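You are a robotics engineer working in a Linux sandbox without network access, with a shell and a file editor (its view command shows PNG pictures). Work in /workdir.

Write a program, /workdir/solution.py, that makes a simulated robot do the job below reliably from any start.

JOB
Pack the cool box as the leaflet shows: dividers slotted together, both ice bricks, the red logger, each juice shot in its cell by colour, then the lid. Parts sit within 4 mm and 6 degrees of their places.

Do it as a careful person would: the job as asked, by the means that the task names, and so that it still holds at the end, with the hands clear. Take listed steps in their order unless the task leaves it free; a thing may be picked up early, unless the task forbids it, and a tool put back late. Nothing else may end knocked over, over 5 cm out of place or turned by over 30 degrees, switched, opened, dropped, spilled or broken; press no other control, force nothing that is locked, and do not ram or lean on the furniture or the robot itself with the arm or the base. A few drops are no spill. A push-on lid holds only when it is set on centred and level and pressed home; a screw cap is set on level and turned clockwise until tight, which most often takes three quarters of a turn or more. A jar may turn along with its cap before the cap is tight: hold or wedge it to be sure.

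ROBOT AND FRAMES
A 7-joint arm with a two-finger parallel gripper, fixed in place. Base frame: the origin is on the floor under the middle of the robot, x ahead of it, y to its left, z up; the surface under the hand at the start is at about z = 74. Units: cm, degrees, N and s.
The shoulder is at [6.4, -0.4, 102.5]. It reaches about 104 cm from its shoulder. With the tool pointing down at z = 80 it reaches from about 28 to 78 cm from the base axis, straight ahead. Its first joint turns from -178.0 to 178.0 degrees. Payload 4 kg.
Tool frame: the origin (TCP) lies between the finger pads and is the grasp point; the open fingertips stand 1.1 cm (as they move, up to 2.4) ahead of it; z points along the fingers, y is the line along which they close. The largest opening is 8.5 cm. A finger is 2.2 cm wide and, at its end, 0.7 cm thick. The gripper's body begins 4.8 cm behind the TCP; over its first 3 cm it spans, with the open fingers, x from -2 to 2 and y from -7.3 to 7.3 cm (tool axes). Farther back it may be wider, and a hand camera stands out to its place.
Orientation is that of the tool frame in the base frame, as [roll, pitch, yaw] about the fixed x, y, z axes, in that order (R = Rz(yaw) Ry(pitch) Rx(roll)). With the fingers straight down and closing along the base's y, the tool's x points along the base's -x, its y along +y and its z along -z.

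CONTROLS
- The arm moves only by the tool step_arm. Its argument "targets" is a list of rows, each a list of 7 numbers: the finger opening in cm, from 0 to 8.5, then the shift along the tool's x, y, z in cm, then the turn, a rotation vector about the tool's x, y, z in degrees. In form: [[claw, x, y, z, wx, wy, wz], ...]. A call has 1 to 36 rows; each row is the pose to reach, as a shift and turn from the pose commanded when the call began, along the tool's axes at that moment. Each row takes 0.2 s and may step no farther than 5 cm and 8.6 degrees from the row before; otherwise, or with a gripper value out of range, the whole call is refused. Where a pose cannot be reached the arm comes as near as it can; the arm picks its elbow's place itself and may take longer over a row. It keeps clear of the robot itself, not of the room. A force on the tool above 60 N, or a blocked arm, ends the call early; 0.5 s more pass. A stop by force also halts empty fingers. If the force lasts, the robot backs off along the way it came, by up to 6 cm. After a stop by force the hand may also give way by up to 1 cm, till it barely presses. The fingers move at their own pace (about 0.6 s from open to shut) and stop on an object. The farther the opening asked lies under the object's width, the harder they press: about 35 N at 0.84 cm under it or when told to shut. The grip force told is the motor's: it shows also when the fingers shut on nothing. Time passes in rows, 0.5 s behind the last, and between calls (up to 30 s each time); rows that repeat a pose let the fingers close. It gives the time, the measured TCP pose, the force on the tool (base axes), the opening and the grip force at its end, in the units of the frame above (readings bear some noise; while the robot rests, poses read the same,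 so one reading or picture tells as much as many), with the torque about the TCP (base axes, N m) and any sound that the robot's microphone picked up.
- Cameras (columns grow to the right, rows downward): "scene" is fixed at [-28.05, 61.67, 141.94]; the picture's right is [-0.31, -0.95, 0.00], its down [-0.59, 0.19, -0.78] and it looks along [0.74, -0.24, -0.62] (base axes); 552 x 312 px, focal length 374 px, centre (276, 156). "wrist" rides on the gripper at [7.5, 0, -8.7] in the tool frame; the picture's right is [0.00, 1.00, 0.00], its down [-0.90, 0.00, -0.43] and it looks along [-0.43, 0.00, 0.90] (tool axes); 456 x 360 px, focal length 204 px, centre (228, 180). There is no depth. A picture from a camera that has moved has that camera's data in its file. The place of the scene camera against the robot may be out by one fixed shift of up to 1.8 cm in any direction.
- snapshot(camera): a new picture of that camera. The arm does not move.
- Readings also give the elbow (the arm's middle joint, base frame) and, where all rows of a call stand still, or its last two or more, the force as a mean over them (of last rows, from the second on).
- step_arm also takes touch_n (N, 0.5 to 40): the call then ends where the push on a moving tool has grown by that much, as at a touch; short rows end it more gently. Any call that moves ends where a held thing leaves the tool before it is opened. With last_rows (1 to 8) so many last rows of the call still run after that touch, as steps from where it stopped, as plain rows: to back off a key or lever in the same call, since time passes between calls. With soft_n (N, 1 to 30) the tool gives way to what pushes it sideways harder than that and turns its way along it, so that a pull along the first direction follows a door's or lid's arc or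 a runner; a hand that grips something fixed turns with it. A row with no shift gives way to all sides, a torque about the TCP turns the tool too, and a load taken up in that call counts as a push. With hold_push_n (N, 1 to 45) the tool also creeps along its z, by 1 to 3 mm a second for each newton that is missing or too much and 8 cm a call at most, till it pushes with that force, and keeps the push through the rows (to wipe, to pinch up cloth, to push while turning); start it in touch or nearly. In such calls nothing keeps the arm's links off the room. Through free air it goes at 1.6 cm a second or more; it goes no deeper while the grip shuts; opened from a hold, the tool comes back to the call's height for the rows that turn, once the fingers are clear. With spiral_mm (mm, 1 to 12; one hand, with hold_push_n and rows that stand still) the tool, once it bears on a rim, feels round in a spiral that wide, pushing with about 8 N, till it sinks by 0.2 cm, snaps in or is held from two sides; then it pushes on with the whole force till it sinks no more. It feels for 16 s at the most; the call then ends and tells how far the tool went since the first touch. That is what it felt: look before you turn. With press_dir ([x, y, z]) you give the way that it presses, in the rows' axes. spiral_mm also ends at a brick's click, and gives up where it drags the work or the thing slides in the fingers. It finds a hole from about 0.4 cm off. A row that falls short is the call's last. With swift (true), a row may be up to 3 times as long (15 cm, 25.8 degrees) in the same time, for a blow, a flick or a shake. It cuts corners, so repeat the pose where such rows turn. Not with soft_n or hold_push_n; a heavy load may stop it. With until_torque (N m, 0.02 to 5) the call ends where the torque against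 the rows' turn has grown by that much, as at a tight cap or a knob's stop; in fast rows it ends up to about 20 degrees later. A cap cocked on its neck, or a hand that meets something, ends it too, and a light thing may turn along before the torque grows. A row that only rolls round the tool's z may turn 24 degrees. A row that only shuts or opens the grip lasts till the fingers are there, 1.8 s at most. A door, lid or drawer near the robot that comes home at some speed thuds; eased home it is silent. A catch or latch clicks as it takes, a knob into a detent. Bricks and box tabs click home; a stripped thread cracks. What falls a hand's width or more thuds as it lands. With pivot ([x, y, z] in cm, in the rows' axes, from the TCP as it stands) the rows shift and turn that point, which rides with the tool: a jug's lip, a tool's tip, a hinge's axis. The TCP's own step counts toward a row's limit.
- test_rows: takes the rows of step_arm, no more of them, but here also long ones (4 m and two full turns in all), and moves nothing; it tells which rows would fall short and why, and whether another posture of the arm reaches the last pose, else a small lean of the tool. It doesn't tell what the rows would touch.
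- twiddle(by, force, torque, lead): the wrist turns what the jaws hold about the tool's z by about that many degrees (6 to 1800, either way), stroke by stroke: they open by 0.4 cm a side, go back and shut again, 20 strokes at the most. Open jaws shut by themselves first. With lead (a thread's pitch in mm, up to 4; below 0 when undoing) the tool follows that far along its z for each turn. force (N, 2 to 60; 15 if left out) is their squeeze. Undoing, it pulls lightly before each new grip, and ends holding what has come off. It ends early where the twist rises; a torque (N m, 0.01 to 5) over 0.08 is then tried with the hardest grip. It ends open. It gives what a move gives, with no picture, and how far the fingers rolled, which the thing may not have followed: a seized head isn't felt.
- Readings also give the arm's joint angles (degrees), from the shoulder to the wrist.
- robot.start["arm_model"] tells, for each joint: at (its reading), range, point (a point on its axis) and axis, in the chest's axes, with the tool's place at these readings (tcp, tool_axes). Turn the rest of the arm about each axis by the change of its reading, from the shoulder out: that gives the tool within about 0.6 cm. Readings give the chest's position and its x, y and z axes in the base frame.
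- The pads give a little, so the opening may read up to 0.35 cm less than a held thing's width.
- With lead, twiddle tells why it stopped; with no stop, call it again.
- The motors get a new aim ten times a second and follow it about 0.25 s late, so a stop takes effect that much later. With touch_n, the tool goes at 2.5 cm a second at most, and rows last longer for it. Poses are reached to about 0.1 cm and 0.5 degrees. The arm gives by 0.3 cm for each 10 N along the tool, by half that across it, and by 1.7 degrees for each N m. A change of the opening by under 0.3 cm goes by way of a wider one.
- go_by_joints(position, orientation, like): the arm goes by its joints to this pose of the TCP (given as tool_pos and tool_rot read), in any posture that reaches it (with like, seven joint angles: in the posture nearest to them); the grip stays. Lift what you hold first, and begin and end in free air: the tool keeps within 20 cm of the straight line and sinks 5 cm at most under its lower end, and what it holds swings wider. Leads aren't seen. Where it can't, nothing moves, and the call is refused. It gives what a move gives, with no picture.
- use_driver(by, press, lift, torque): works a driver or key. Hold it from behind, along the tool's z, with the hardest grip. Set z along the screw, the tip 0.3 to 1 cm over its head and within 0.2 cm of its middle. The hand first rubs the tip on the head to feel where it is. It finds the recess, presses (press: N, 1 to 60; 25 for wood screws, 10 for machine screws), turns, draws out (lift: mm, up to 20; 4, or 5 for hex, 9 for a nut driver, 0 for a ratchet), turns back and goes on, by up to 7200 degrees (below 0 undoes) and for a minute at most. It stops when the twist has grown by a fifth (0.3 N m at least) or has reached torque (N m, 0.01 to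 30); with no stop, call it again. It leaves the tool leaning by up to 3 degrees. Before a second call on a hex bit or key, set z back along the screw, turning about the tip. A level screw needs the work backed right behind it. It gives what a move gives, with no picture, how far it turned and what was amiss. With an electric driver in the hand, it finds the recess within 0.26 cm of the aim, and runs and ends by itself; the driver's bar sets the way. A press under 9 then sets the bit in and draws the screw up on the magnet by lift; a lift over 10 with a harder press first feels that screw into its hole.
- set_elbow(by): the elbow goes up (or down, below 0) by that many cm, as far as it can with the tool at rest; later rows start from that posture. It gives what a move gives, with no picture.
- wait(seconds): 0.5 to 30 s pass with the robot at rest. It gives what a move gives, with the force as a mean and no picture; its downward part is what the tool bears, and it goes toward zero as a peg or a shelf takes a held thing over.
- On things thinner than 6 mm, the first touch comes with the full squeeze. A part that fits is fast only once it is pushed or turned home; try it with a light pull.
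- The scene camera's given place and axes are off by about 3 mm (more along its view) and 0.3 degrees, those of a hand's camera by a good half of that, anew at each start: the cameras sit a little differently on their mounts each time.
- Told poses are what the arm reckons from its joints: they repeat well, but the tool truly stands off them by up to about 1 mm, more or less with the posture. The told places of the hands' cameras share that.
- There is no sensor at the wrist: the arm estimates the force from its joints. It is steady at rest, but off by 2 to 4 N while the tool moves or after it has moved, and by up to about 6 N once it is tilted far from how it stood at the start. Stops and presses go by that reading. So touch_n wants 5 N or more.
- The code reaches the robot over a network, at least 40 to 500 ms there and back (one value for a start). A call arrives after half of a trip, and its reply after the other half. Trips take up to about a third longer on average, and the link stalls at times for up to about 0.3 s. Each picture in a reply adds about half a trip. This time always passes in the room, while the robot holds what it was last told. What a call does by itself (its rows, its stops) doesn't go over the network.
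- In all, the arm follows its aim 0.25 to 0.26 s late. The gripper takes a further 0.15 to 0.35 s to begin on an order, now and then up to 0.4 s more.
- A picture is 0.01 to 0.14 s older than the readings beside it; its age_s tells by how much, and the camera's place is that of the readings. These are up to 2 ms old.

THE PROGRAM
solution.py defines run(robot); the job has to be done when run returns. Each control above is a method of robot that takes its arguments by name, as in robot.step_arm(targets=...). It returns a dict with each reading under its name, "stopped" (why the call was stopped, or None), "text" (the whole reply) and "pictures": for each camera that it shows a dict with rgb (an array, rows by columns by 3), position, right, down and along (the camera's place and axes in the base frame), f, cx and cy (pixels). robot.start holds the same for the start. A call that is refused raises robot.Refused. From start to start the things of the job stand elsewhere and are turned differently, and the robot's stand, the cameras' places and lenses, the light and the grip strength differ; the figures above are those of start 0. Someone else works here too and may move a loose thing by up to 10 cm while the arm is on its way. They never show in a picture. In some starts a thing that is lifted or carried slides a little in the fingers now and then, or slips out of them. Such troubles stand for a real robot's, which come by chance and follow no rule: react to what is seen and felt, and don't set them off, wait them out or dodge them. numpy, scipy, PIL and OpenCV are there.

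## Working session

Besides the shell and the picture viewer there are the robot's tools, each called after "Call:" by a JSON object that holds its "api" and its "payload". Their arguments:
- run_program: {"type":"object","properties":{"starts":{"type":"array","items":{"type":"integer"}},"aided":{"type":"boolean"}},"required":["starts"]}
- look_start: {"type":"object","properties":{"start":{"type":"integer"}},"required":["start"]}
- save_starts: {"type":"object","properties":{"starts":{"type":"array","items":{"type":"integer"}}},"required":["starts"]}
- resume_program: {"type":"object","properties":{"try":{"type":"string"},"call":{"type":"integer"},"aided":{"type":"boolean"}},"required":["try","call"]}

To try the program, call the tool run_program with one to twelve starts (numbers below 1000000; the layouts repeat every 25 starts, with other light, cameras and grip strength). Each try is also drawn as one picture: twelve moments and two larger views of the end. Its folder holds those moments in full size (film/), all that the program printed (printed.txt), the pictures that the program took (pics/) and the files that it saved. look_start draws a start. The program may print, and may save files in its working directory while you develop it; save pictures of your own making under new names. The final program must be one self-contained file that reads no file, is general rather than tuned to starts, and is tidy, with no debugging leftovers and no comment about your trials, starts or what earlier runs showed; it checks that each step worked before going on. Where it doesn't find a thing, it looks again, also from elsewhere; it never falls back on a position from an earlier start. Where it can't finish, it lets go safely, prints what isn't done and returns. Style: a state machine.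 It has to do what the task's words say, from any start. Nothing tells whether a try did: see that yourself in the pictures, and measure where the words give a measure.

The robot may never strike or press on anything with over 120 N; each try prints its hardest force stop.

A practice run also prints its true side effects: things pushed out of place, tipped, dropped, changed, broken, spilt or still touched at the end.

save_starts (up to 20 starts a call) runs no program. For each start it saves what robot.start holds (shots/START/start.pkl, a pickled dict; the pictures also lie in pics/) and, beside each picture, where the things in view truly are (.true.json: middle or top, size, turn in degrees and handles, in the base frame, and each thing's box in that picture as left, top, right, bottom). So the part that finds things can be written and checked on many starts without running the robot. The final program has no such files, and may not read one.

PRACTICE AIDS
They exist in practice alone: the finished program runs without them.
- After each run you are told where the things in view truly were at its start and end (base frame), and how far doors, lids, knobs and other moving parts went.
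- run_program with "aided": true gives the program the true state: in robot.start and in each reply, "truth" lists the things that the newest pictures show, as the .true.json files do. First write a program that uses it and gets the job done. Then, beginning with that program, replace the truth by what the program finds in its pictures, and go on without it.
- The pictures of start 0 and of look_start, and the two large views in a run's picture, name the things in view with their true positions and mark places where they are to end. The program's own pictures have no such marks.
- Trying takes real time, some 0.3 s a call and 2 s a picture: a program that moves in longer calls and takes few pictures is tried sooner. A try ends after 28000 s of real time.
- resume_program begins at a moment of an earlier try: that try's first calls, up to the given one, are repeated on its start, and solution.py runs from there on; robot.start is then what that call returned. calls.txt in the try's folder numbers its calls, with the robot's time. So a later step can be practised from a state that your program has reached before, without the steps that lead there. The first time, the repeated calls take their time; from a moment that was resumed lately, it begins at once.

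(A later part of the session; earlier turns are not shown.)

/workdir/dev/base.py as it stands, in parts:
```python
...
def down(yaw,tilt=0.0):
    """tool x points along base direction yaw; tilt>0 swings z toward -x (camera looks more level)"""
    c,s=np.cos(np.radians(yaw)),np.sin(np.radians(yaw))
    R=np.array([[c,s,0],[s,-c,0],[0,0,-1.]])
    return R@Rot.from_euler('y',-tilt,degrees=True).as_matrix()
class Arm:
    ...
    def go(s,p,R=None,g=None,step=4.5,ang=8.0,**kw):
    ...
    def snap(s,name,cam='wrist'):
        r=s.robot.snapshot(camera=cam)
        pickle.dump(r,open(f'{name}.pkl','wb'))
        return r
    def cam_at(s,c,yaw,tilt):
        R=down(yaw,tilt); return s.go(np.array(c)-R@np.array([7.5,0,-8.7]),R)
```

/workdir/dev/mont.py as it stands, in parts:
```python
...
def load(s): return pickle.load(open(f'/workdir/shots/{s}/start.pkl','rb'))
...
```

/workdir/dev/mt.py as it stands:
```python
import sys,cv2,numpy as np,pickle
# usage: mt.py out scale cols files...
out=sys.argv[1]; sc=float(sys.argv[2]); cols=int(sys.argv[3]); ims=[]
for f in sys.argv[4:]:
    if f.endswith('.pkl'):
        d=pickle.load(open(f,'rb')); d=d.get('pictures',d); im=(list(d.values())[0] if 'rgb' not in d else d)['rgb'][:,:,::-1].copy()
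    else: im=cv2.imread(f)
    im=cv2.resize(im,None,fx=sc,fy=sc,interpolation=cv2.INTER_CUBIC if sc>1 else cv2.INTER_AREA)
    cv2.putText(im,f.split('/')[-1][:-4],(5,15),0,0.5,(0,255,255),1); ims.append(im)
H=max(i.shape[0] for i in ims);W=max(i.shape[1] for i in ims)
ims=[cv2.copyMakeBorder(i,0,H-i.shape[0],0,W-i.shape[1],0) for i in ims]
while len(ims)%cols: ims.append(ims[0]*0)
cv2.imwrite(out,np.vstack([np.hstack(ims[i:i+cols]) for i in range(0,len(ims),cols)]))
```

View /workdir/view/a.png

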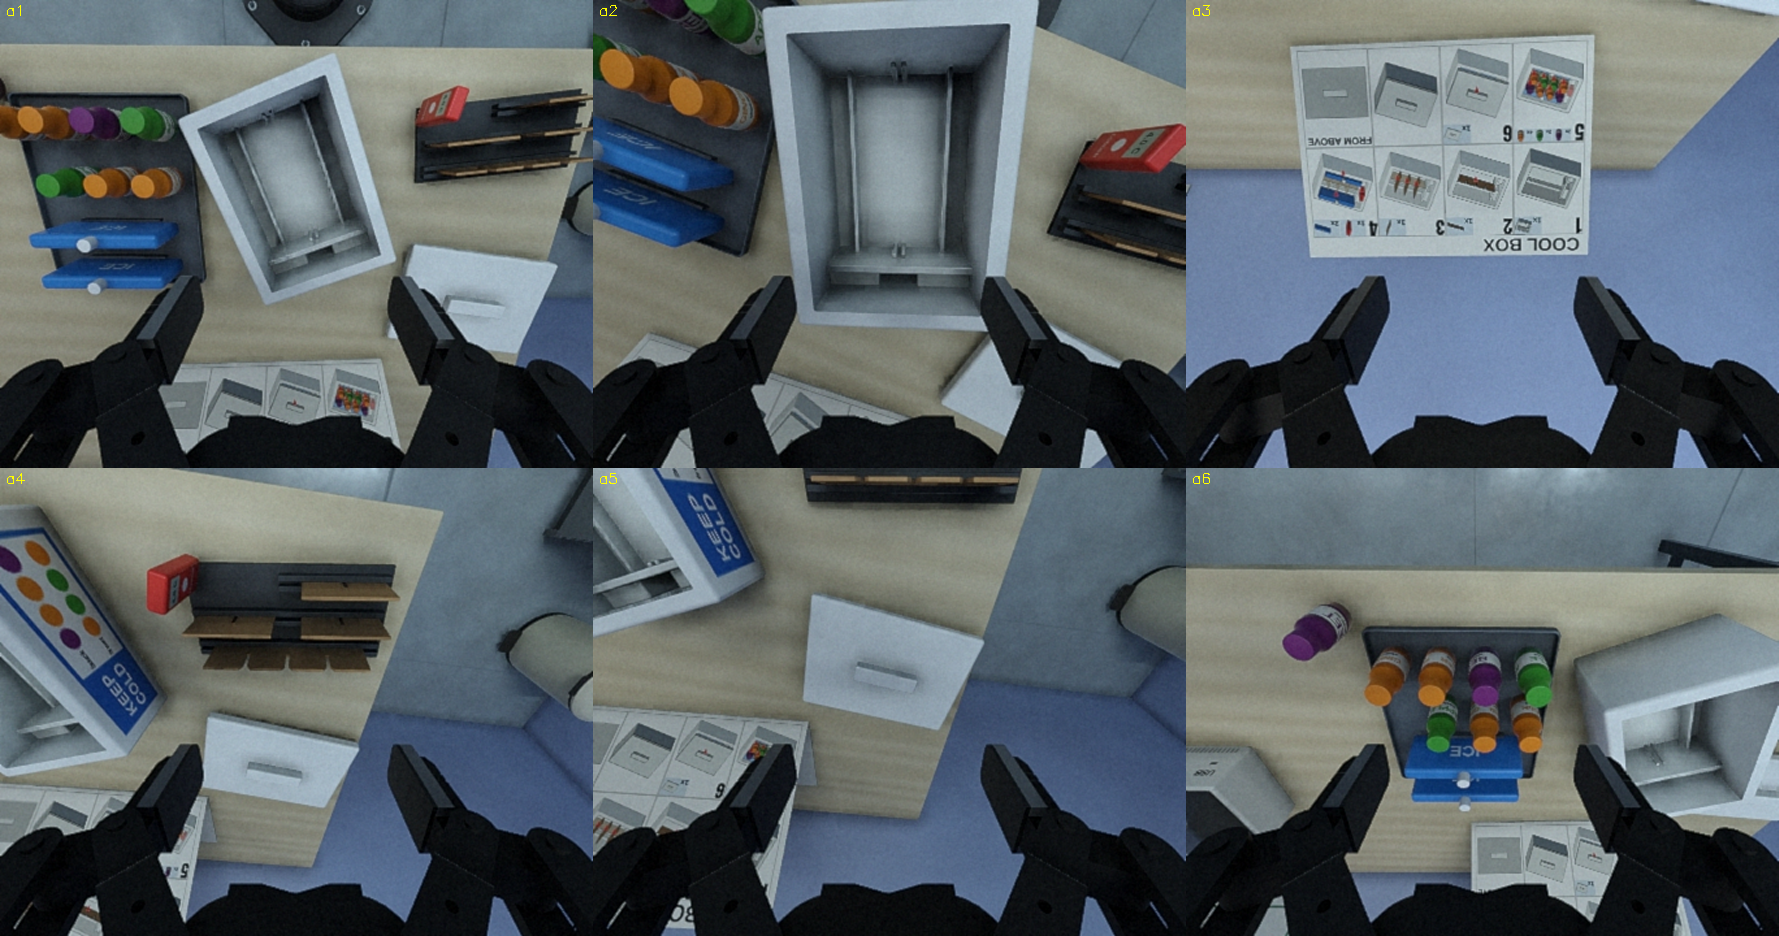

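```bash
cd /workdir && cat > dev/kin.py <<'E'
import numpy as np
from scipy.spatial.transform import Rotation as Rot
class Kin:
    def __init__(s,start):
        m=start['arm_model']; s.at=np.array(m['at']); s.rng=np.array(m['range']); s.pt=np.array(m['point'])+np.array(start['chest position'])
        s.ax=np.array(m['axis']); s.ax/=np.linalg.norm(s.ax,axis=1)[:,None]
        s.tcp=np.array(m['tcp'])+np.array(start['chest position']); s.R0=Rot.from_matrix(np.array(m['tool_axes']).T).as_matrix()
    def fk(s,q,full=False):
        R=np.eye(3); t=np.zeros(3); P=[];A=[]
        for i in range(7):
            P.append(R@s.pt[i]+t); A.append(R@s.ax[i])
            Ri=Rot.from_rotvec(s.ax[i]*np.radians(q[i]-s.at[i])).as_matrix()
            t=t+R@(s.pt[i]-Ri@s.pt[i]); R=R@Ri
        if full: return R@s.tcp+t,R@s.R0,np.array(P),np.array(A)
        return R@s.tcp+t,R@s.R0
E
python3 - <<'E'
import sys; sys.path.insert(0,'dev')
from kin import *; import pickle
np.set_printoptions(precision=2,suppress=True)
for s in (0,1,21,10):
    k=Kin(pickle.load(open(f'shots/{s}/start.pkl','rb')))
    p,R,P,A=k.fk(np.zeros(7),True); print(s,p,'\n',R,'\n',np.c_[P,A])
k=Kin(pickle.load(open(f'shots/0/start.pkl','rb')))
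for q in ([41.2, 42.5, -12.7, 38.5, 8.5, 99.9, 175.7],[-29.3, 61.4, -100.6, 91.2, 64.9, 87.5, 158.6],[70.1, 65.8, -72.6, 2.1, 77.0, 103.1, 161.2]):
    p,R=k.fk(q); print(p,Rot.from_matrix(R).as_euler('xyz',degrees=True))
# leaflet
def ray(c,u,v): 
    d=c['along']+c['right']*(u-c['cx'])/c['f']+c['down']*(v-c['cy'])/c['f']; return np.array(c['position']),d/np.linalg.norm(d)
def tri(rs):
    A=sum(np.eye(3)-np.outer(d,d) for o,d in rs); b=sum((np.eye(3)-np.outer(d,d))@o for o,d in rs); return np.linalg.solve(A,b)
sc=pickle.load(open('shots/0/start.pkl','rb'))['pictures']['scene']; w=pickle.load(open('runs/004_start0/a3.pkl','rb'))['pictures']['wrist']
for (a,b) in [((63,66),(1587,254)),((160,16),(1310,256)),((216,102),(1291,46)),((132,163),(1594,35))]:
    print(tri([ray(sc,*a),ray(w,(b[0]-1186)/1.3,b[1]/1.3)]))
E
```

```text
0 [  6.02   0.12 206.95] 
 [[-1. -0.  0.]
 [ 0. -1.  0.]
 [ 0.  0.  1.]] 
 [[  6.    -0.01  89.65   0.     0.     1.  ]
 [  6.01  -0.55 102.49   0.     1.     0.  ]
 [  6.    -1.18 123.53  -0.     0.    -1.  ]
 [  6.    -0.55 144.57   0.     1.    -0.  ]
 [  6.01   0.09 165.41  -0.     0.    -1.  ]
 [  6.01   0.11 176.     0.     1.     0.  ]
 [  6.02   0.13 192.74  -0.    -0.    -1.  ]]
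1 [  5.98   0.13 206.95] 
 [[-1.  0.  0.]
 [-0. -1.  0.]
 [ 0.  0.  1.]] 
 [[  5.98  -0.01  89.64   0.     0.     1.  ]
 [  5.98  -0.55 102.48  -0.     1.     0.  ]
 [  5.97  -1.19 123.51   0.    -0.    -1.  ]
 [  5.98  -0.55 144.55   0.     1.    -0.  ]
 [  5.97   0.09 165.4   -0.    -0.    -1.  ]
 [  5.98   0.11 176.     0.     1.     0.  ]
 [  5.98   0.13 192.74  -0.    -0.    -1.  ]]
21 [  5.99   0.12 206.94] 
 [[-1. -0.  0.]
 [ 0. -1.  0.]
 [ 0.  0.  1.]] 
 [[  6.01  -0.01  89.64   0.     0.     1.  ]
 [  6.01  -0.54 102.48  -0.     1.     0.  ]
 [  6.01  -1.19 123.52  -0.     0.    -1.  ]
 [  6.01  -0.55 144.55  -0.     1.     0.  ]
 [  6.01   0.08 165.39  -0.     0.    -1.  ]
 [  6.     0.1  175.99   0.     1.     0.  ]
 [  6.     0.12 192.74  -0.    -0.    -1.  ]]
10 [  6.01   0.14 206.94] 
 [[-1.  0.  0.]
 [-0. -1. -0.]
 [ 0. -0.  1.]] 
 [[  6.     0.01  89.64   0.     0.     1.  ]
 [  6.    -0.53 102.48  -0.     1.     0.  ]
 [  6.    -1.17 123.51   0.    -0.    -1.  ]
 [  6.    -0.53 144.55  -0.     1.    -0.  ]
 [  5.99   0.11 165.4    0.     0.    -1.  ]
 [  6.     0.13 175.99  -0.     1.    -0.  ]
 [  6.     0.14 192.73  -0.     0.    -1.  ]]
[ 47.25  42.04 107.99] [ 179.86   -0.32 -135.09]
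[53.55 14.22 98.21] [ 179.69   11.92 -134.77]
[ 32.71  67.26 103.09] [-178.76   11.52 -128.05]
[ 68.08  84.65 101.71]
[109.03  59.45  98.24]
[89.55 46.56 73.49]
[58.2  74.46 76.8 ]
```

```bash
cd /workdir && cat dev/base.py > solution.py; cat >> solution.py <<'E'
def run(robot):
    a=Arm(robot)
    a.go([38,34,108],down(45))
    u=np.array([.7071,-.7071,0]); n=np.array([.7071,.7071,0]); z=np.array([0,0,1.])
    a.cam_at(n*75+u*9+z*112,45,-65); a.snap('b0')
    for i,k in enumerate((-4,4,13,22)):
        a.cam_at(n*88+u*k+z*104,45,-72); a.snap(f'b1{i}')
    for i,k in enumerate((22,13,4,-4)):
        a.cam_at(n*86+u*k+z*99,45,-58); a.snap(f'b2{i}')
    a.cam_at(n*75+u*9+z*112,45,-45)
    a.cam_at([47.2,42,106],66,-25); a.snap('b30')
    a.cam_at([47.2,42,100],66,-25); a.snap('b31')
    a.cam_at(np.array([47.2,42,100])+6*np.array([.407,.914,0]),66,-25); a.snap('b32')
    a.cam_at(np.array([47.2,42,100])-6*np.array([.407,.914,0]),66,-25); a.snap('b33')
    a.cam_at([47.2,42,102],-24,-25); a.snap('b34')
    a.cam_at(np.array([47.2,42,100])+6*np.array([.914,-.407,0]),-24,-5); a.snap('b35')
    a.cam_at([30,50,108],60,-10)
    a.cam_at([29,65,97],52,-5); a.snap('b40')
    a.cam_at([22,58.5,95],52,-25); a.snap('b41')
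    a.cam_at([14,50,95],52,-55); a.snap('b42')
    a.cam_at([30,50,108],60,-10)
    a.cam_at([34,53,100],156,-10); a.snap('b43')
    a.cam_at([40,40,112],45,-10)
    a.cam_at([71,30,100],45,-25); a.snap('b50')
    a.cam_at([62,21,100],45,-25); a.snap('b51')
E
```

```text
(no output)
```

Call:
{"api": "run_program", "payload": {"starts": [0]}}

```text
start 0: the program ran to its end; ended at 66 s after 47 calls; force stops 0; side effects: none; picture: runs/005_start0/film.png
truly, at the start (base frame, cm): white cool box middle [47.2, 42.0, 79.7], turned -114.0 degrees; white foam lid middle [40.3, 75.5, 76.1], turned -53.0 degrees; long card divider middle [24.7, 59.9, 77.9], turned -38.0 degrees; short card divider middle [18.0, 60.7, 77.9], turned -38.0 degrees; short card divider middle [27.0, 53.6, 77.9], turned -38.0 degrees; short card divider middle [15.8, 57.8, 77.9], turned -38.0 degrees; red temperature logger middle [27.8, 47.4, 78.9], turned 32.0 degrees; blue ice brick middle [70.7, 28.0, 78.8], turned -45.0 degrees; blue ice brick middle [75.0, 32.2, 78.8], turned -45.0 degrees; orange juice shot middle [63.5, 24.7, 78.6], turned -45.0 degrees; green juice shot middle [54.4, 23.6, 78.6], turned -8.0 degrees; green juice shot middle [67.5, 20.8, 78.6], turned 29.0 degrees; orange juice shot middle [66.3, 11.7, 78.6], turned 66.0 degrees; purple juice shot middle [58.4, 19.7, 78.6], turned 103.0 degrees; orange juice shot middle [62.4, 15.7, 78.6], turned 140.0 degrees; orange juice shot middle [59.5, 28.7, 78.6], turned 177.0 degrees
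truly, at the end (base frame, cm): white cool box middle [47.2, 42.0, 79.7], turned -114.0 degrees; white foam lid middle [40.3, 75.5, 76.1], turned -53.0 degrees; long card divider middle [24.7, 59.9, 77.9], turned -38.0 degrees; short card divider middle [18.0, 60.7, 77.9], turned -38.0 degrees; short card divider middle [27.0, 53.6, 77.9], turned -38.0 degrees; short card divider middle [15.8, 57.8, 77.9], turned -38.0 degrees; red temperature logger middle [27.8, 47.4, 78.9], turned 32.0 degrees; blue ice brick middle [70.7, 28.0, 78.8], turned -45.0 degrees; blue ice brick middle [75.0, 32.2, 78.8], turned -45.0 degrees; orange juice shot middle [63.5, 24.7, 78.6], turned -45.0 degrees; green juice shot middle [54.4, 23.6, 78.6], turned -8.0 degrees; green juice shot middle [67.5, 20.8, 78.6], turned 29.0 degrees; orange juice shot middle [66.3, 11.7, 78.6], turned 66.0 degrees; purple juice shot middle [58.4, 19.7, 78.6], turned 103.0 degrees; orange juice shot middle [62.4, 15.7, 78.6], turned 140.0 degrees; orange juice shot middle [59.5, 28.7, 78.6], turned 177.0 degrees
.28, 87.93] [-179.9, -58.1, 45.0] [-2.4, -1.3, 0.0] 8.51 [43.1, 57.5, -3.6, 74.4, -9.2, -10.1, 11.6] []
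go [60.39 66.05 88.03] -> [60.43, 65.99, 87.97] [-180.0, -58.1, 45.0] [-0.5, -1.6, 0.3] 8.51 [56.7, 57.9, 7.8, 73.2, -18.9, -8.7, 9.1] []
go [ 60.    47.27 100.54] -> [60.03, 47.22, 100.48] [-179.7, -45.2, 44.6] [-0.1, -1.0, 0.1] 8.51 [39.7, 32.5, 0.7, 87.4, -16.6, 15.7, 19.6] []
go [45.93 39.15 94.95] -> [45.87, 39.16, 94.94] [179.8, -25.3, 65.9] [-0.8, -0.1, 1.2] 8.51 [31.0, 25.6, -10.0, 99.0, -12.0, 33.5, 35.3] []
go [45.93 39.15 88.95] -> [45.91, 39.18, 88.9] [-180.0, -25.1, 65.9] [-0.6, -1.7, 0.7] 8.51 [30.0, 31.2, -11.7, 103.2, -12.6, 24.1, 37.7] []
go [48.37 44.63 88.95] -> [48.34, 44.59, 88.97] [-180.0, -25.1, 65.9] [-1.0, -0.3, 0.5] 8.51 [36.0, 36.4, -8.2, 92.3, -10.7, 28.9, 32.6] []
go [43.49 33.67 88.95] -> [43.53, 33.71, 88.94] [-180.0, -25.1, 65.9] [0.1, -0.4, 0.9] 8.51 [21.1, 26.7, -17.3, 112.7, -14.0, 20.4, 43.0] []
go [44.35 43.27 90.95] -> [44.41, 43.28, 90.99] [-179.8, -25.0, -24.1] [-0.3, -1.5, -0.4] 8.51 [88.6, 49.4, 53.5, 78.9, -16.1, 59.1, -66.5] []
go [46.55 42.29 90.68] -> [46.59, 42.3, 90.67] [179.7, -5.2, -24.0] [1.0, -0.3, 0.6] 8.51 [69.0, 47.4, 41.9, 69.9, -26.3, 70.8, -53.5] []
go [27.06 44.91 98.13] -> [27.07, 44.92, 98.13] [179.7, -10.1, 60.2] [-0.7, 0.2, 1.3] 8.51 [82.6, 22.4, 24.3, 93.3, -10.3, 56.3, 4.4] []
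go [24.87 59.71 87.68] -> [24.87, 59.7, 87.81] [180.0, -5.1, 51.9] [0.5, -1.3, 0.5] 8.51 [83.4, 48.4, 21.5, 65.7, -16.1, 63.8, -10.9] []
go [20.08 56.04 83.95] -> [20.09, 56.07, 83.95] [-179.7, -24.9, 51.8] [0.0, -0.8, 1.6] 8.51 [104.6, 40.9, 34.5, 102.6, -28.4, 21.3, -4.9] []
go [15.74 52.23 83.87] -> [15.73, 52.23, 83.88] [179.9, -54.8, 52.1] [-0.2, -0.4, 2.2] 8.51 [125.9, 48.6, 36.1, 130.4, -33.3, -32.1, -22.2] []
go [27.06 44.91 98.13] -> [26.98, 44.99, 98.13] [-180.0, -10.0, 59.8] [0.2, -1.4, 1.1] 8.51 [112.9, 50.1, 93.7, 94.1, 123.2, -82.8, -137.1] []
go [39.37 50.61 90.13] -> [39.41, 50.63, 90.17] [-179.8, -10.0, 155.8] [-2.2, -0.6, 0.4] 8.51 [74.0, 57.5, 57.9, 59.5, 126.4, -90.1, -50.5] []
go [ 35.85  35.85 102.13] -> [35.81, 35.87, 102.15] [-179.9, -10.0, 44.9] [0.0, -0.3, 0.2] 8.51 [102.3, 46.3, 99.7, 94.7, 127.6, -86.4, -137.3] []
go [68.79 27.79 88.95] -> [68.78, 27.74, 88.96] [-179.9, -24.9, 45.1] [-1.2, -0.5, 1.8] 8.51 [50.9, 61.1, 72.3, 76.8, 99.0, -71.5, -110.5] []
go [59.79 18.79 88.95] -> [59.83, 18.71, 88.9] [179.9, -25.0, 45.1] [0.6, -0.4, 1.5] 8.51 [54.4, 53.2, 76.2, 101.9, 98.7, -70.2, -89.2] []
```

```bash
cd /workdir && R=runs/005_start0; python3 dev/mt.py view/a.png 2 2 $R/b10.pkl $R/b11.pkl $R/b12.pkl $R/b13.pkl;  python3 dev/mt.py view/b.png 2 2 $R/b23.pkl $R/b22.pkl
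```

```text
(no output)
```

View /workdir/view/a.png

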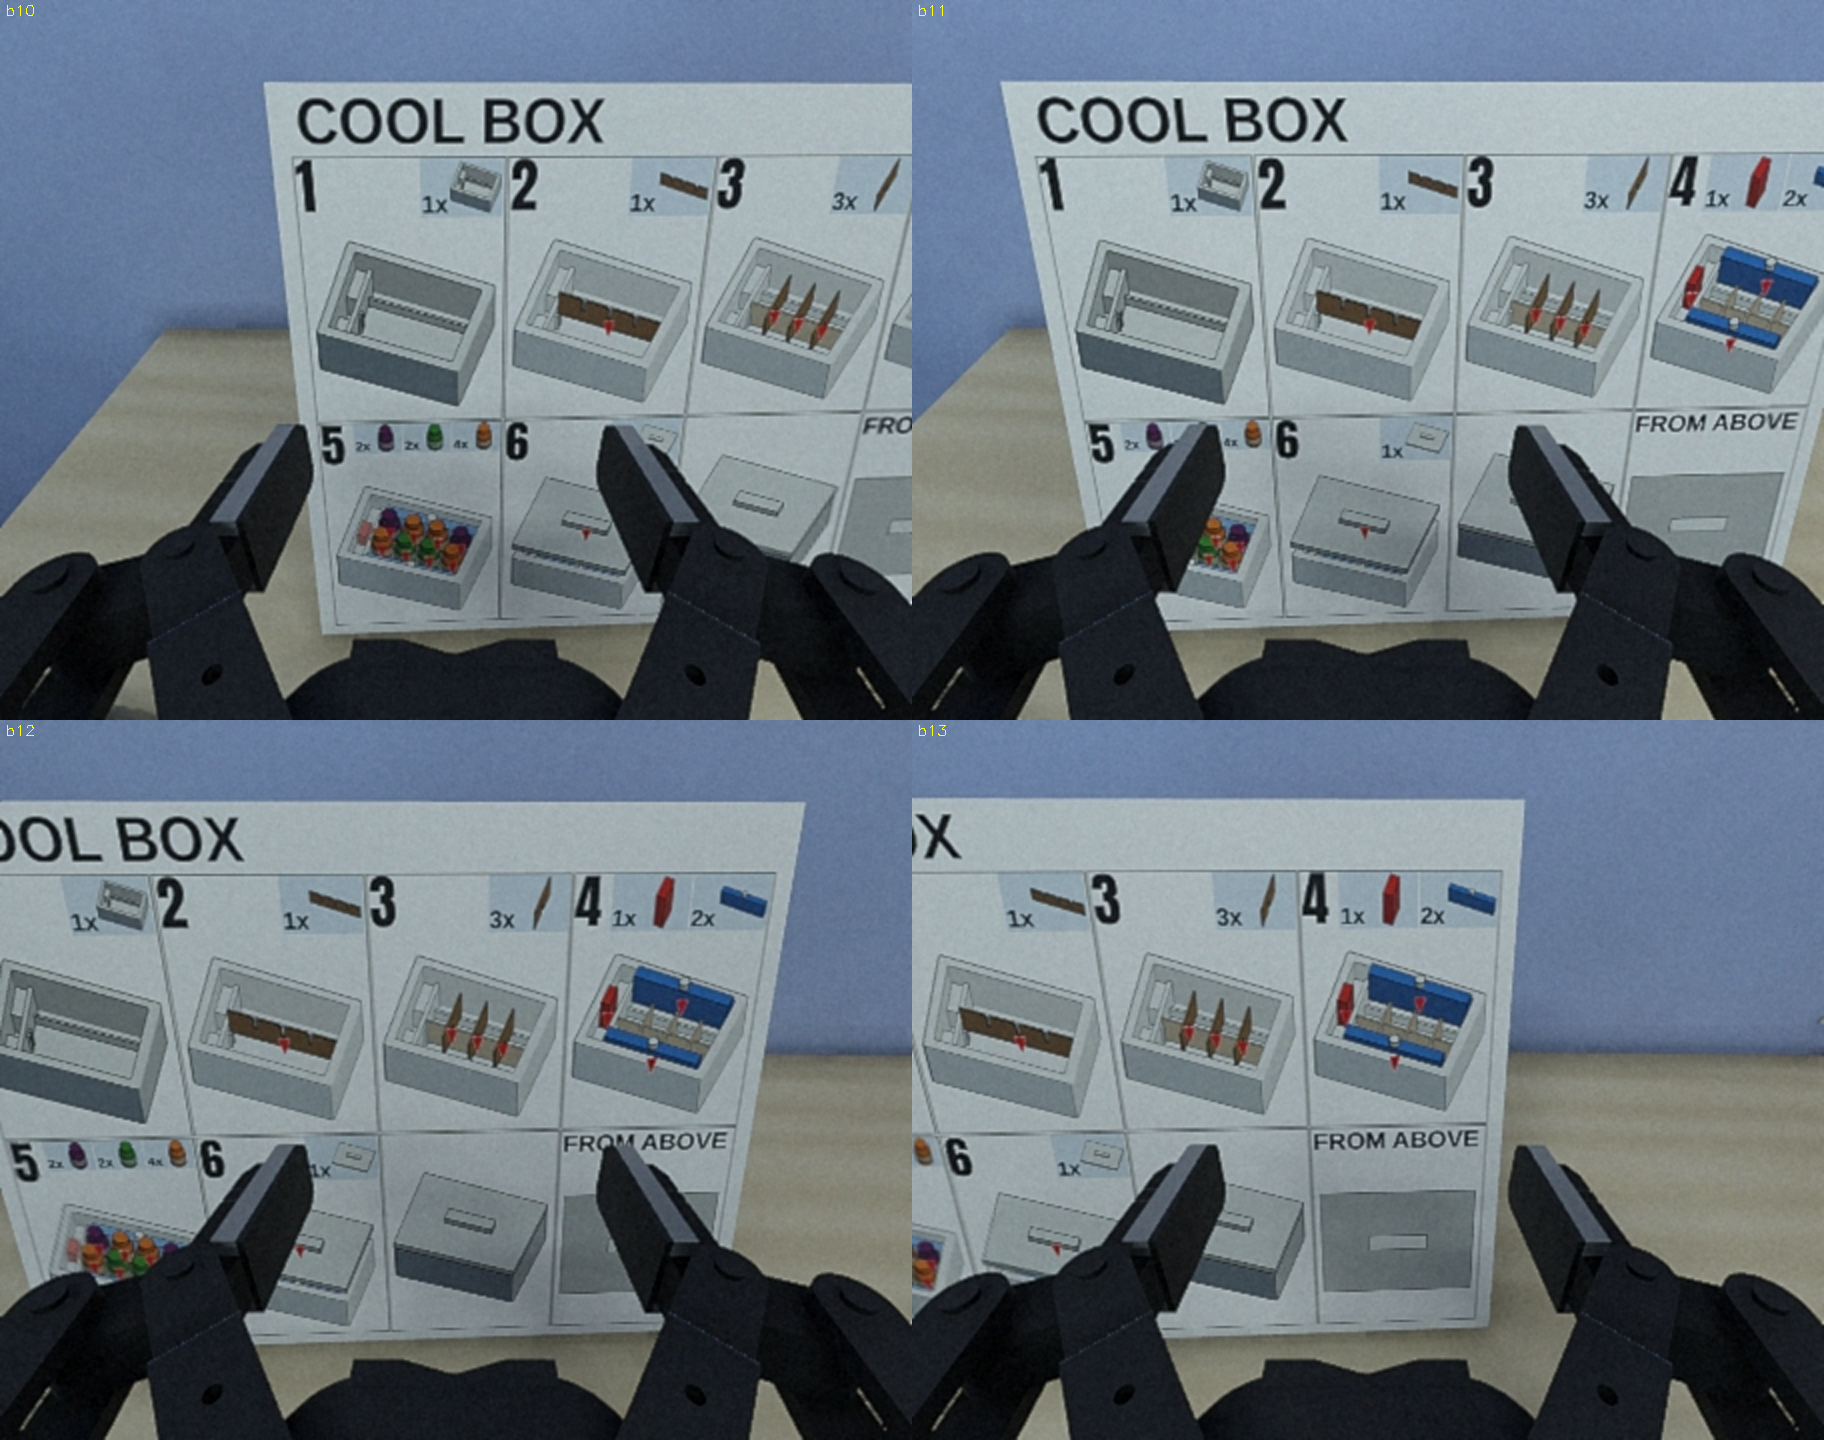

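```bash
cd /workdir && R=runs/005_start0; python3 dev/mt.py view/a.png 2 2 $R/b31.pkl $R/b32.pkl $R/b34.pkl $R/b35.pkl;  python3 dev/mt.py view/b.png 1.35 3 $R/b4?.pkl $R/b5?.pkl
```

```text
(no output)
```

View /workdir/view/a.png

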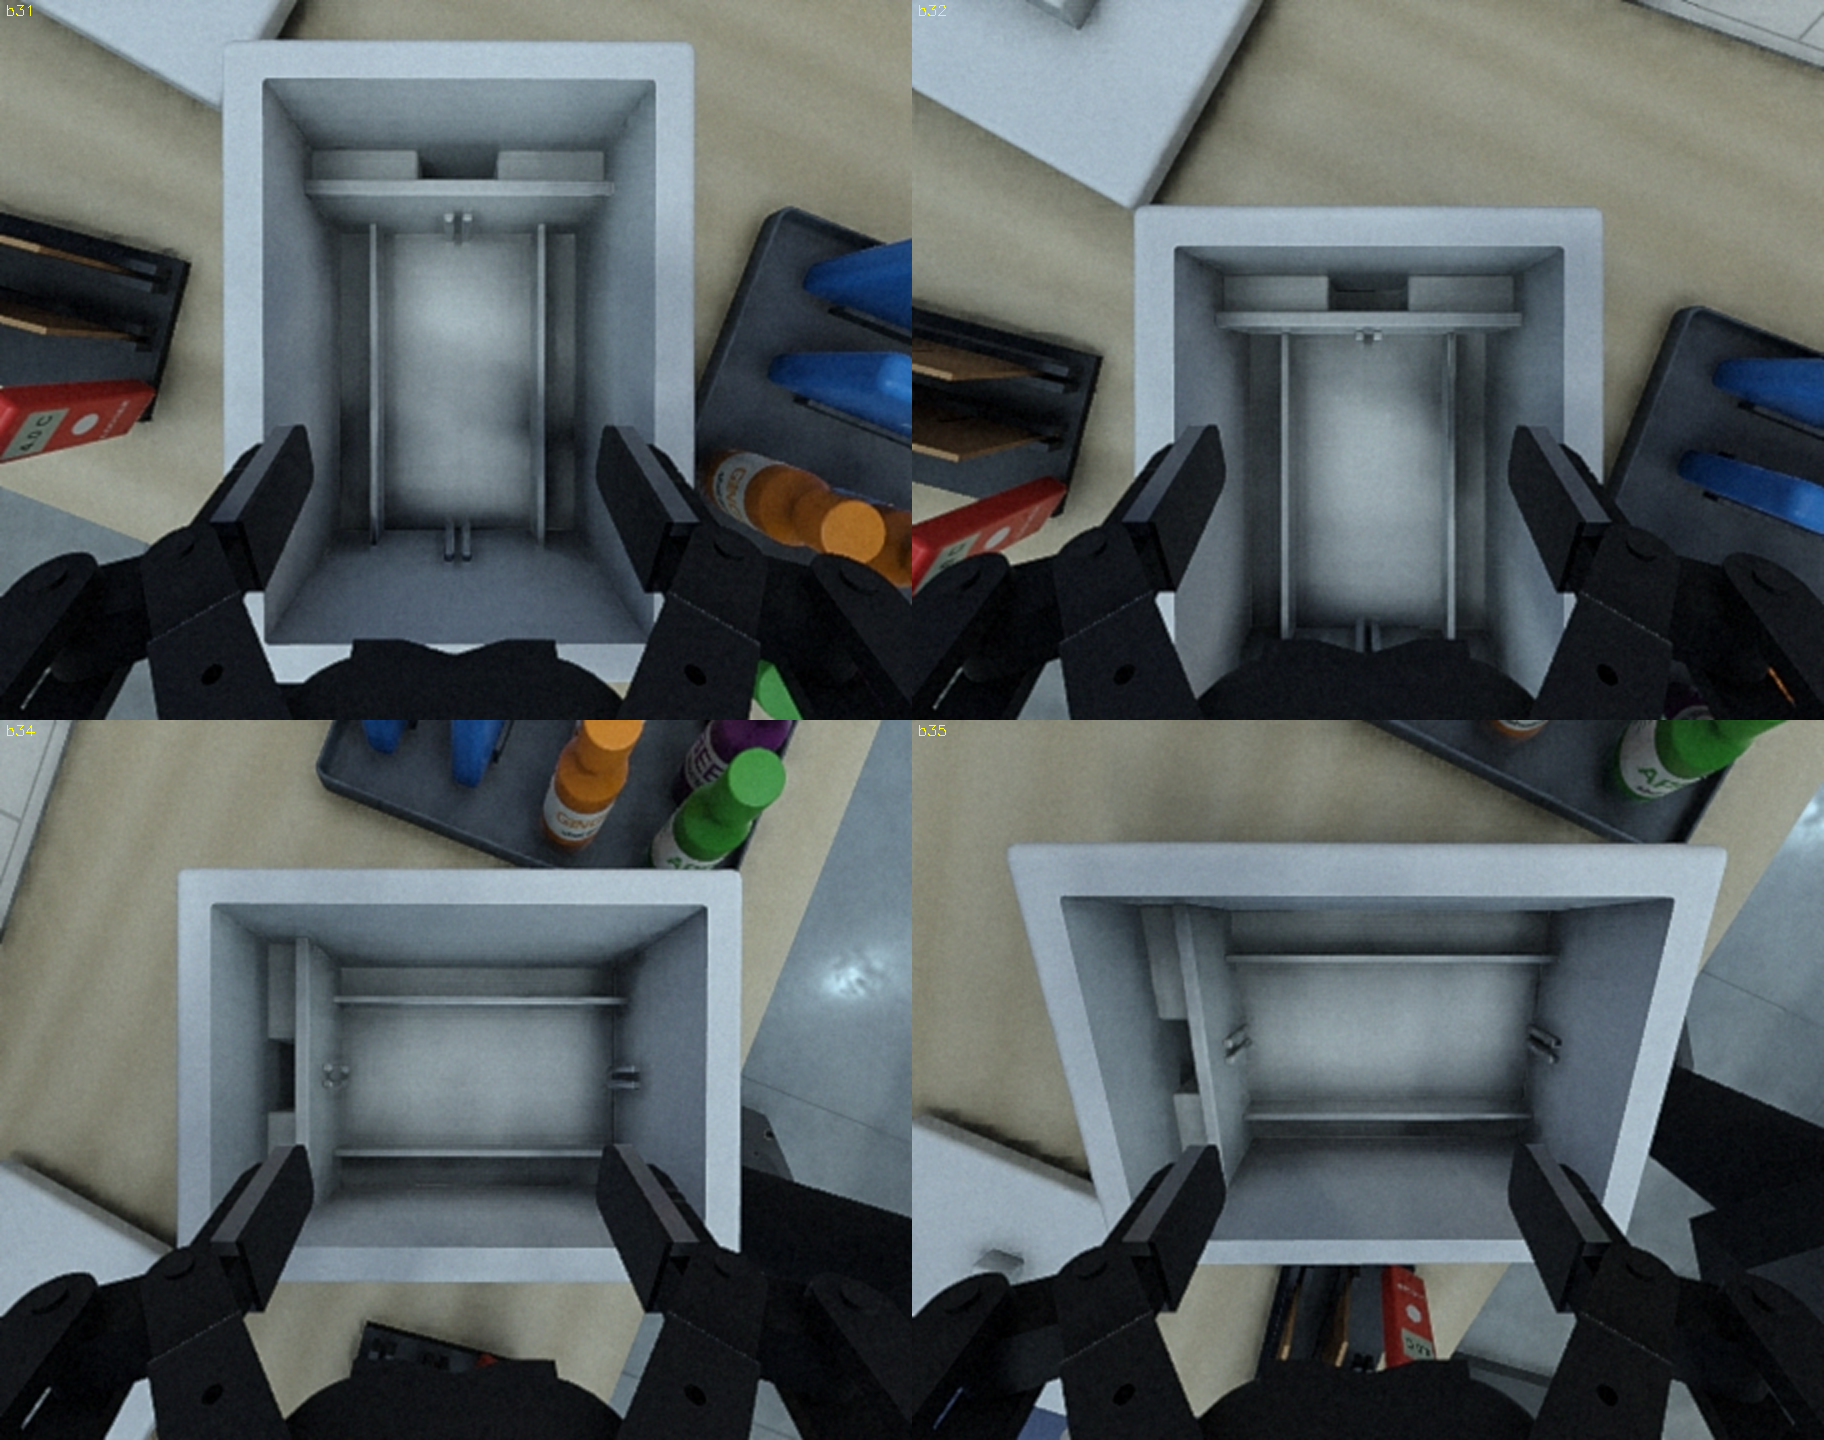

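View /workdir/view/b.png

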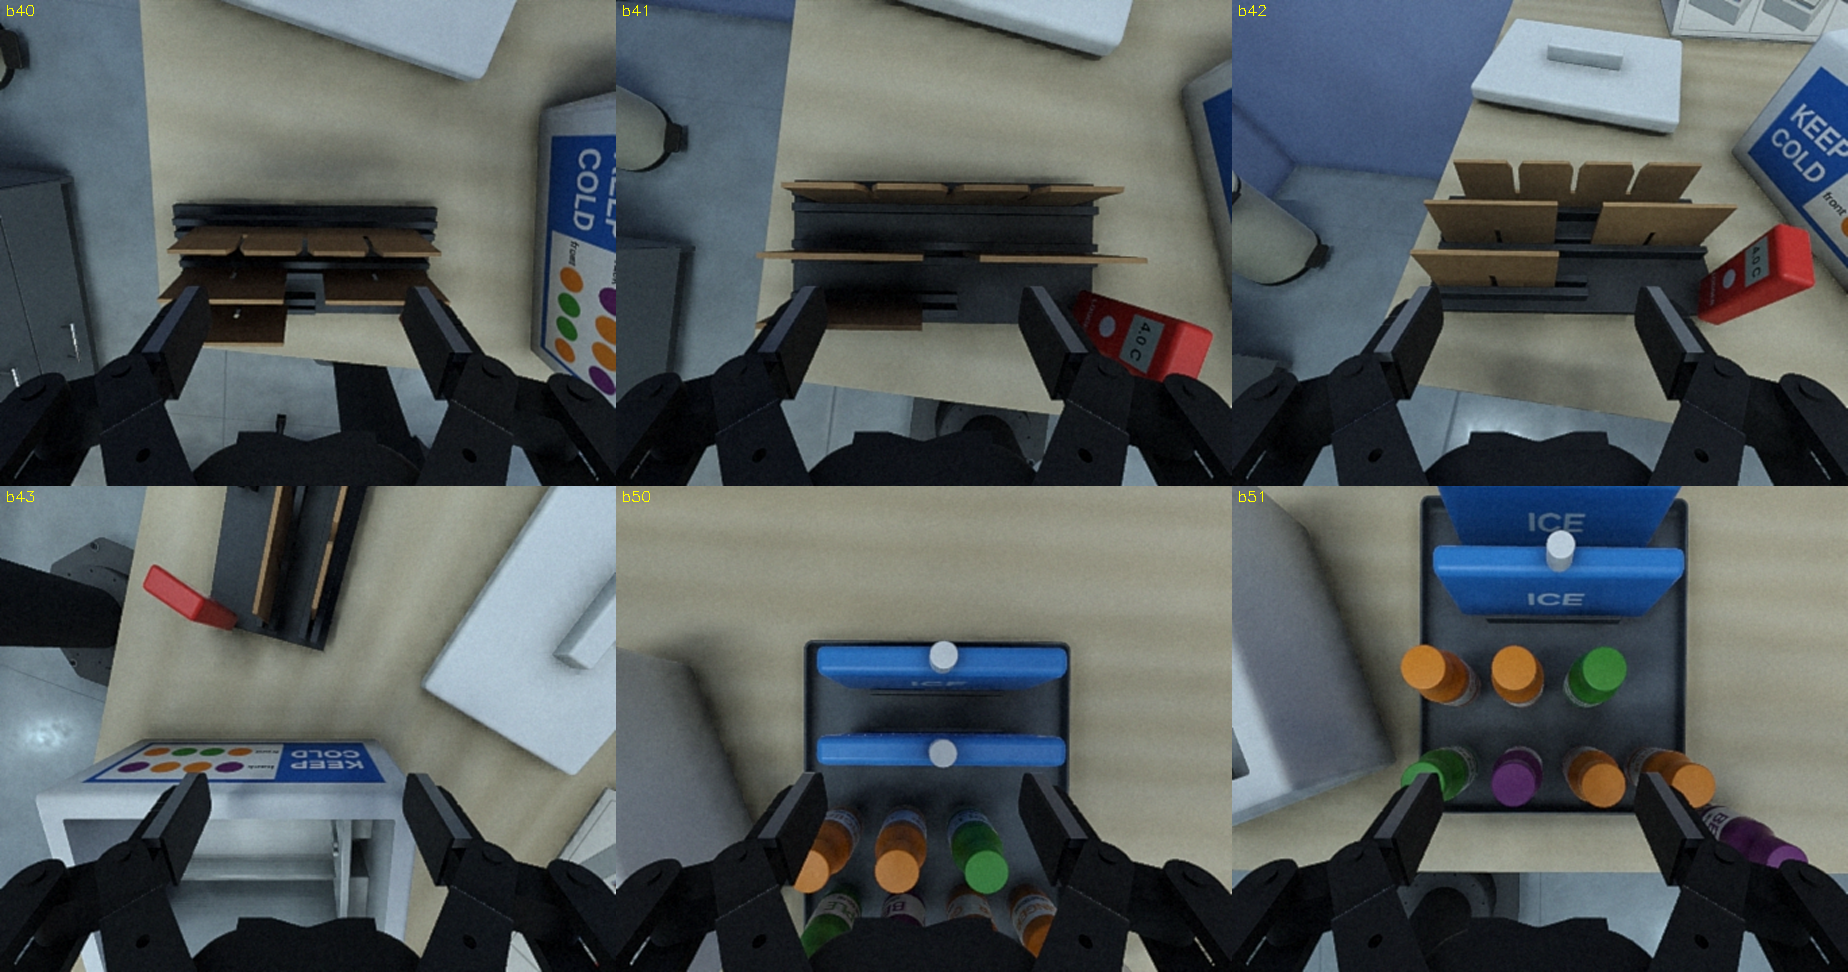

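```bash
cd /workdir && python3 -c "import torch" 2>&1; python3 -c "import sklearn" 2>&1; python3 -c "import numba" 2>&1; python3 -c "import matplotlib" 2>&1; which gcc; cat > dev/meas.py <<'E'
import numpy as np, cv2, pickle
from scipy.spatial.transform import Rotation as Rot
from scipy.optimize import least_squares
from scipy.ndimage import map_coordinates
np.set_printoptions(precision=3,suppress=True,linewidth=150)
class V:
    def __init__(s,f):
        d=pickle.load(open(f,'rb')); c=list(d['pictures'].values())[-1]; s.name=f
        s.rgb=c['rgb']; s.C0=np.array(c['position']); s.A0=Rot.from_matrix(np.array([c['right'],c['down'],c['along']])).as_matrix(); s.f=c['f']; s.c=np.array([c['cx']-.5,c['cy']-.5])
        s.g=cv2.GaussianBlur(s.rgb.astype(np.float32).mean(2),(0,0),0.6); s.cal(np.zeros(6))
    def cal(s,e):
        s.C=s.C0+s.A0.T@e[:3]; s.A=Rot.from_rotvec(e[3:],degrees=True).as_matrix()@s.A0
    def pr(s,P):
        q=(np.asarray(P,float)-s.C)@s.A.T; return q[...,:2]/q[...,2:]*s.f+s.c
    def ray(s,u,v):
        d=s.A.T@np.array([(u-s.c[0])/s.f,(v-s.c[1])/s.f,1]); return s.C,d/np.linalg.norm(d)
def tri(rs):
    A=sum(np.eye(3)-np.outer(d,d) for o,d in rs); b=sum((np.eye(3)-np.outer(d,d))@o for o,d in rs); return np.linalg.solve(A,b)
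def frame(x,y,z,yaw):
    R=Rot.from_euler('z',yaw,degrees=True).as_matrix(); t=np.array([x,y,z]); return lambda P:np.asarray(P,float)@R.T+t
def rect(x0,x1,y0,y1,z):
    c=[(x0,y0,z),(x1,y0,z),(x1,y1,z),(x0,y1,z)]; return [(c[i],c[(i+1)%4]) for i in range(4)]
def cub(x0,x1,y0,y1,z0,z1):
    return rect(x0,x1,y0,y1,z0)+rect(x0,x1,y0,y1,z1)+[((x,y,z0),(x,y,z1)) for x in (x0,x1) for y in (y0,y1)]
def circ(x,y,z,r,n=24):
    p=[(x+r*np.cos(a),y+r*np.sin(a),z) for a in np.linspace(0,2*np.pi,n+1)]; return list(zip(p[:-1],p[1:]))
def crop(v,centre,half,sc,segs=(),gain=True):
    u=v.pr(centre); x0,y0=np.round(u-half).astype(int)
    M=np.array([[sc,0,(-x0+.5)*sc-.5],[0,sc,(-y0+.5)*sc-.5]],float); n=int(2*half*sc)
    im=cv2.warpAffine(v.rgb[:,:,::-1],M,(n,n),flags=cv2.INTER_CUBIC)
    if gain:
        lo,hi=np.percentile(im,[0.5,99.5]); im=np.clip((im.astype(float)-lo)/(hi-lo)*255,0,255).astype(np.uint8)
    im=im.copy()
    for a,b in segs:
        p=v.pr(np.array([a,b]))@M[:,:2].T+M[:,2]; cv2.line(im,tuple((p[0]*16).astype(int)),tuple((p[1]*16).astype(int)),(0,0,255),1,cv2.LINE_AA,4)
    cv2.putText(im,f'{v.name[-7:-4]} {x0},{y0}',(3,12),0,.45,(0,255,255),1)
    return im
def grid(ims,cols,out):
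    ims=list(ims)
    while len(ims)%cols: ims.append(ims[0]*0)
    cv2.imwrite(out,np.vstack([np.hstack(ims[i:i+cols]) for i in range(0,len(ims),cols)]))
def efit(model,p,views,rng=(4,2,1.5,1.5),prior=None,n=25):
    p=np.array(p,float); t=np.linspace(.08,.92,n)[None,:,None]
    def pts(p):
        S,e=model(p); S=np.array(S); P=(S[:,:1]*(1-t)+S[:,1:]*t).reshape(-1,3); T=np.repeat(S[:,1]-S[:,0],n,0)
        for v in views: v.cal(e)
        return P,T
    for r in rng:
        P,T=pts(p); M=[]
        for v in views:
            u=v.pr(P); d=v.pr(P+T*1e-3)-u; d/=np.linalg.norm(d,axis=1)[:,None]; nn=np.c_[-d[:,1],d[:,0]]
            s=np.arange(-r-1,r+1.01,.25); q=u[:,None,None]+nn[:,None,None]*s[None,:,None,None]+d[:,None,None]*np.arange(-2,3)[None,None,:,None]
            I=map_coordinates(v.g,[q[...,1],q[...,0]],order=3,cval=0).mean(2); G=np.abs(I[:,6:]-I[:,:-6]); k=G.argmax(1)
            ok=(k>0)&(k<G.shape[1]-1)&(I.min(1)>45)&(G.max(1)>6); k=np.clip(k,1,G.shape[1]-2); i=np.arange(len(k))
            a,b,c=G[i,k-1],G[i,k],G[i,k+1]; off=s[k+3]+.25*(a-c)/(2*(a-2*b+c)-1e-9)
            M.append((ok,nn,u+nn*off[:,None]))
        def res(p,each=False):
            P,T=pts(p); R=[((v.pr(P)-m)*nn).sum(1)[ok] for v,(ok,nn,m) in zip(views,M)]
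            if each: return R
            return np.concatenate(R+([prior(p)] if prior else []))
        p=least_squares(res,p,loss='cauchy',f_scale=.4).x
    print('res',[f'{len(r)}:{np.median(np.abs(r)):.2f}' for r in res(p,True)])
    return p
E
cat > dev/m1.py <<'E'
from meas import *
R='/workdir/runs/005_start0/'
vs=[V(R+f'b3{i}.pkl') for i in range(6)]+[V(R+'b43.pkl')]+[V(f'/workdir/runs/004_start0/a{i}.pkl') for i in (1,2)]
def model(p):
    F=frame(p[0],p[1],p[2],p[3]); return [F(s) for s in rect(-p[4],p[4],-p[5],p[5],0)],p[6:12]
p=efit(model,[47.2,42,85.4,-114,10.1,7,0,0,0,0,0,0],vs,rng=(5,3,2,1.5),prior=lambda p:p[6:12]*1.0)
print(p)
for v in vs:
    q=efit(lambda q:model(np.r_[q,p[4:]]),p[:4],[v],rng=(2,1.5)); print(q-p[:4])
pickle.dump(p,open('/workdir/dev/p0.pkl','wb'))
E
cd dev; python3 m1.py
```

```text
Traceback (most recent call last):
  File "<string>", line 1, in <module>
    import torch
ModuleNotFoundError: No module named 'torch'
Traceback (most recent call last):
  File "<string>", line 1, in <module>
    import sklearn
ModuleNotFoundError: No module named 'sklearn'
Traceback (most recent call last):
  File "<string>", line 1, in <module>
    import numba
ModuleNotFoundError: No module named 'numba'
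Traceback (most recent call last):
  File "<string>", line 1, in <module>
    import matplotlib
ModuleNotFoundError: No module named 'matplotlib'
res ['96:0.26', '73:0.16', '44:0.08', '65:0.11', '91:0.32', '90:0.11', '45:0.10', '100:0.10', '97:0.21']
[  47.233   41.879   85.126 -113.734   10.078    6.982   -0.004   -0.147    0.208   -0.002   -0.087    0.331]
res ['96:0.06']
[-0.031 -0.016  0.006  0.005]
res ['73:0.08']
[ 0.012  0.005 -0.002 -0.034]
res ['44:0.03']
[ 0.006 -0.004 -0.016 -0.023]
res ['65:0.08']
[-0.004 -0.012 -0.001 -0.018]
res ['91:0.06']
[ 0.037 -0.001 -0.004 -0.002]
res ['90:0.06']
[-0.002  0.009 -0.011 -0.007]
res ['44:0.07']
[ 0.011 -0.003 -0.005 -0.01 ]
res ['100:0.04']
[-0.015  0.014 -0.023  0.151]
res ['97:0.07']
[-0.026  0.004  0.029  0.204]which: no gcc in (/usr/local/sbin:/usr/local/bin:/usr/sbin:/usr/bin:/sbin:/bin)
```

```bash
cd /workdir/dev && cat > m2.py <<'E'
from meas import *
R='/workdir/runs/005_start0/'
vs=[V(R+f'b3{i}.pkl') for i in range(6)]+[V(R+'b43.pkl')]+[V(f'/workdir/runs/004_start0/a{i}.pkl') for i in (1,2)]
def model(p):
    F=frame(p[0],p[1],85.4,p[3]); return [F(s) for s in rect(-p[4],p[4],-p[5],p[5],0)],p[6:12]
p=efit(model,[47.2,42,85.4,-114,10.1,7,0,0,0,0,0,0],vs,rng=(5,3,2,1.5),prior=lambda p:p[6:12]*1.0)
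print(p); e=p[6:12]; pickle.dump(p,open('p0.pkl','wb'))
F=frame(p[0],p[1],74,p[3])
def fit(name,f,q,vv,rng=(3,2,1.5)):
    q=efit(lambda q:([F(s) for s in f(q)],e),q,vv,rng=rng); print(name,q); return q
fit('outer',lambda q:rect(-q[0],q[0],-q[1],q[1],11.4),[11.6,8.5],vs)
X=lambda y,z,a=-6,b=8:((a,y,z),(b,y,z))
Y=lambda x,z,a=-6,b=6:((x,a,z),(x,b,z))
for y in (4.45,4.75,-4.45,-4.75): fit('rib',lambda q:[X(q[0],q[1])],[y,3.6],[vs[i] for i in (1,2,4,5)],(2,1.5,1))
for x in (-8.1,-7.5): fit('wall',lambda q:[Y(q[0],q[1])],[x,7.5],[vs[i] for i in (1,2,3,4,5)],(3,1.5,1))
fit('floor',lambda q:[Y(q[0],q[1],-4,4)],[10.1,1.6],[vs[i] for i in (1,3,4,5)],(3,1.5,1))
ims=[crop(vs[i],F([x,0,4]),30,7) for x in (-8,10) for i in (1,2,4,5)]
grid(ims,4,'/workdir/view/a.png')
E
python3 m2.py
```

```text
res ['96:0.33', '73:0.11', '44:0.24', '65:0.12', '91:0.22', '90:0.55', '45:0.13', '100:0.16', '97:0.32']
[     47.219      41.857 -451685.045    -113.767      10.095       6.995      -0.018      -0.131      -0.095       0.061      -0.123       0.299]
res ['75:0.51', '58:0.30', '45:0.25', '36:0.16', '77:0.18', '51:0.38', '27:0.17', '96:0.52', '61:0.43']
outer [11.419  8.384]
res ['24:0.03', '22:0.13', '25:0.10', '0:nan']
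rib [3.735 6.882]
res ['15:0.05', '12:0.03', '25:0.16', '0:nan']
rib [4.577 4.435]
res ['25:0.20', '25:0.15', '25:0.04', '1:23.05']
rib [-4.731  1.908]
res ['15:0.05', '18:0.02', '4:0.15', '14:0.02']
rib [-4.767  3.682]
res ['20:0.18', '17:0.19', '25:0.17', '13:0.29', '16:0.26']
wall [-8.128  7.551]
res ['25:0.18', '23:0.06', '25:0.08', '21:0.18', '24:0.30']
wall [-7.491  7.507]
res ['0:nan', '3:0.11', '3:0.26', '2:0.50']
floor [10.003  1.302]
numpy/_core/fromnumeric.py:3860: RuntimeWarning: Mean of empty slice.
  return _methods._mean(a, axis=axis, dtype=dtype,
numpy/_core/_methods.py:144: RuntimeWarning: invalid value encountered in scalar divide
  ret = ret.dtype.type(ret / rcount)
```

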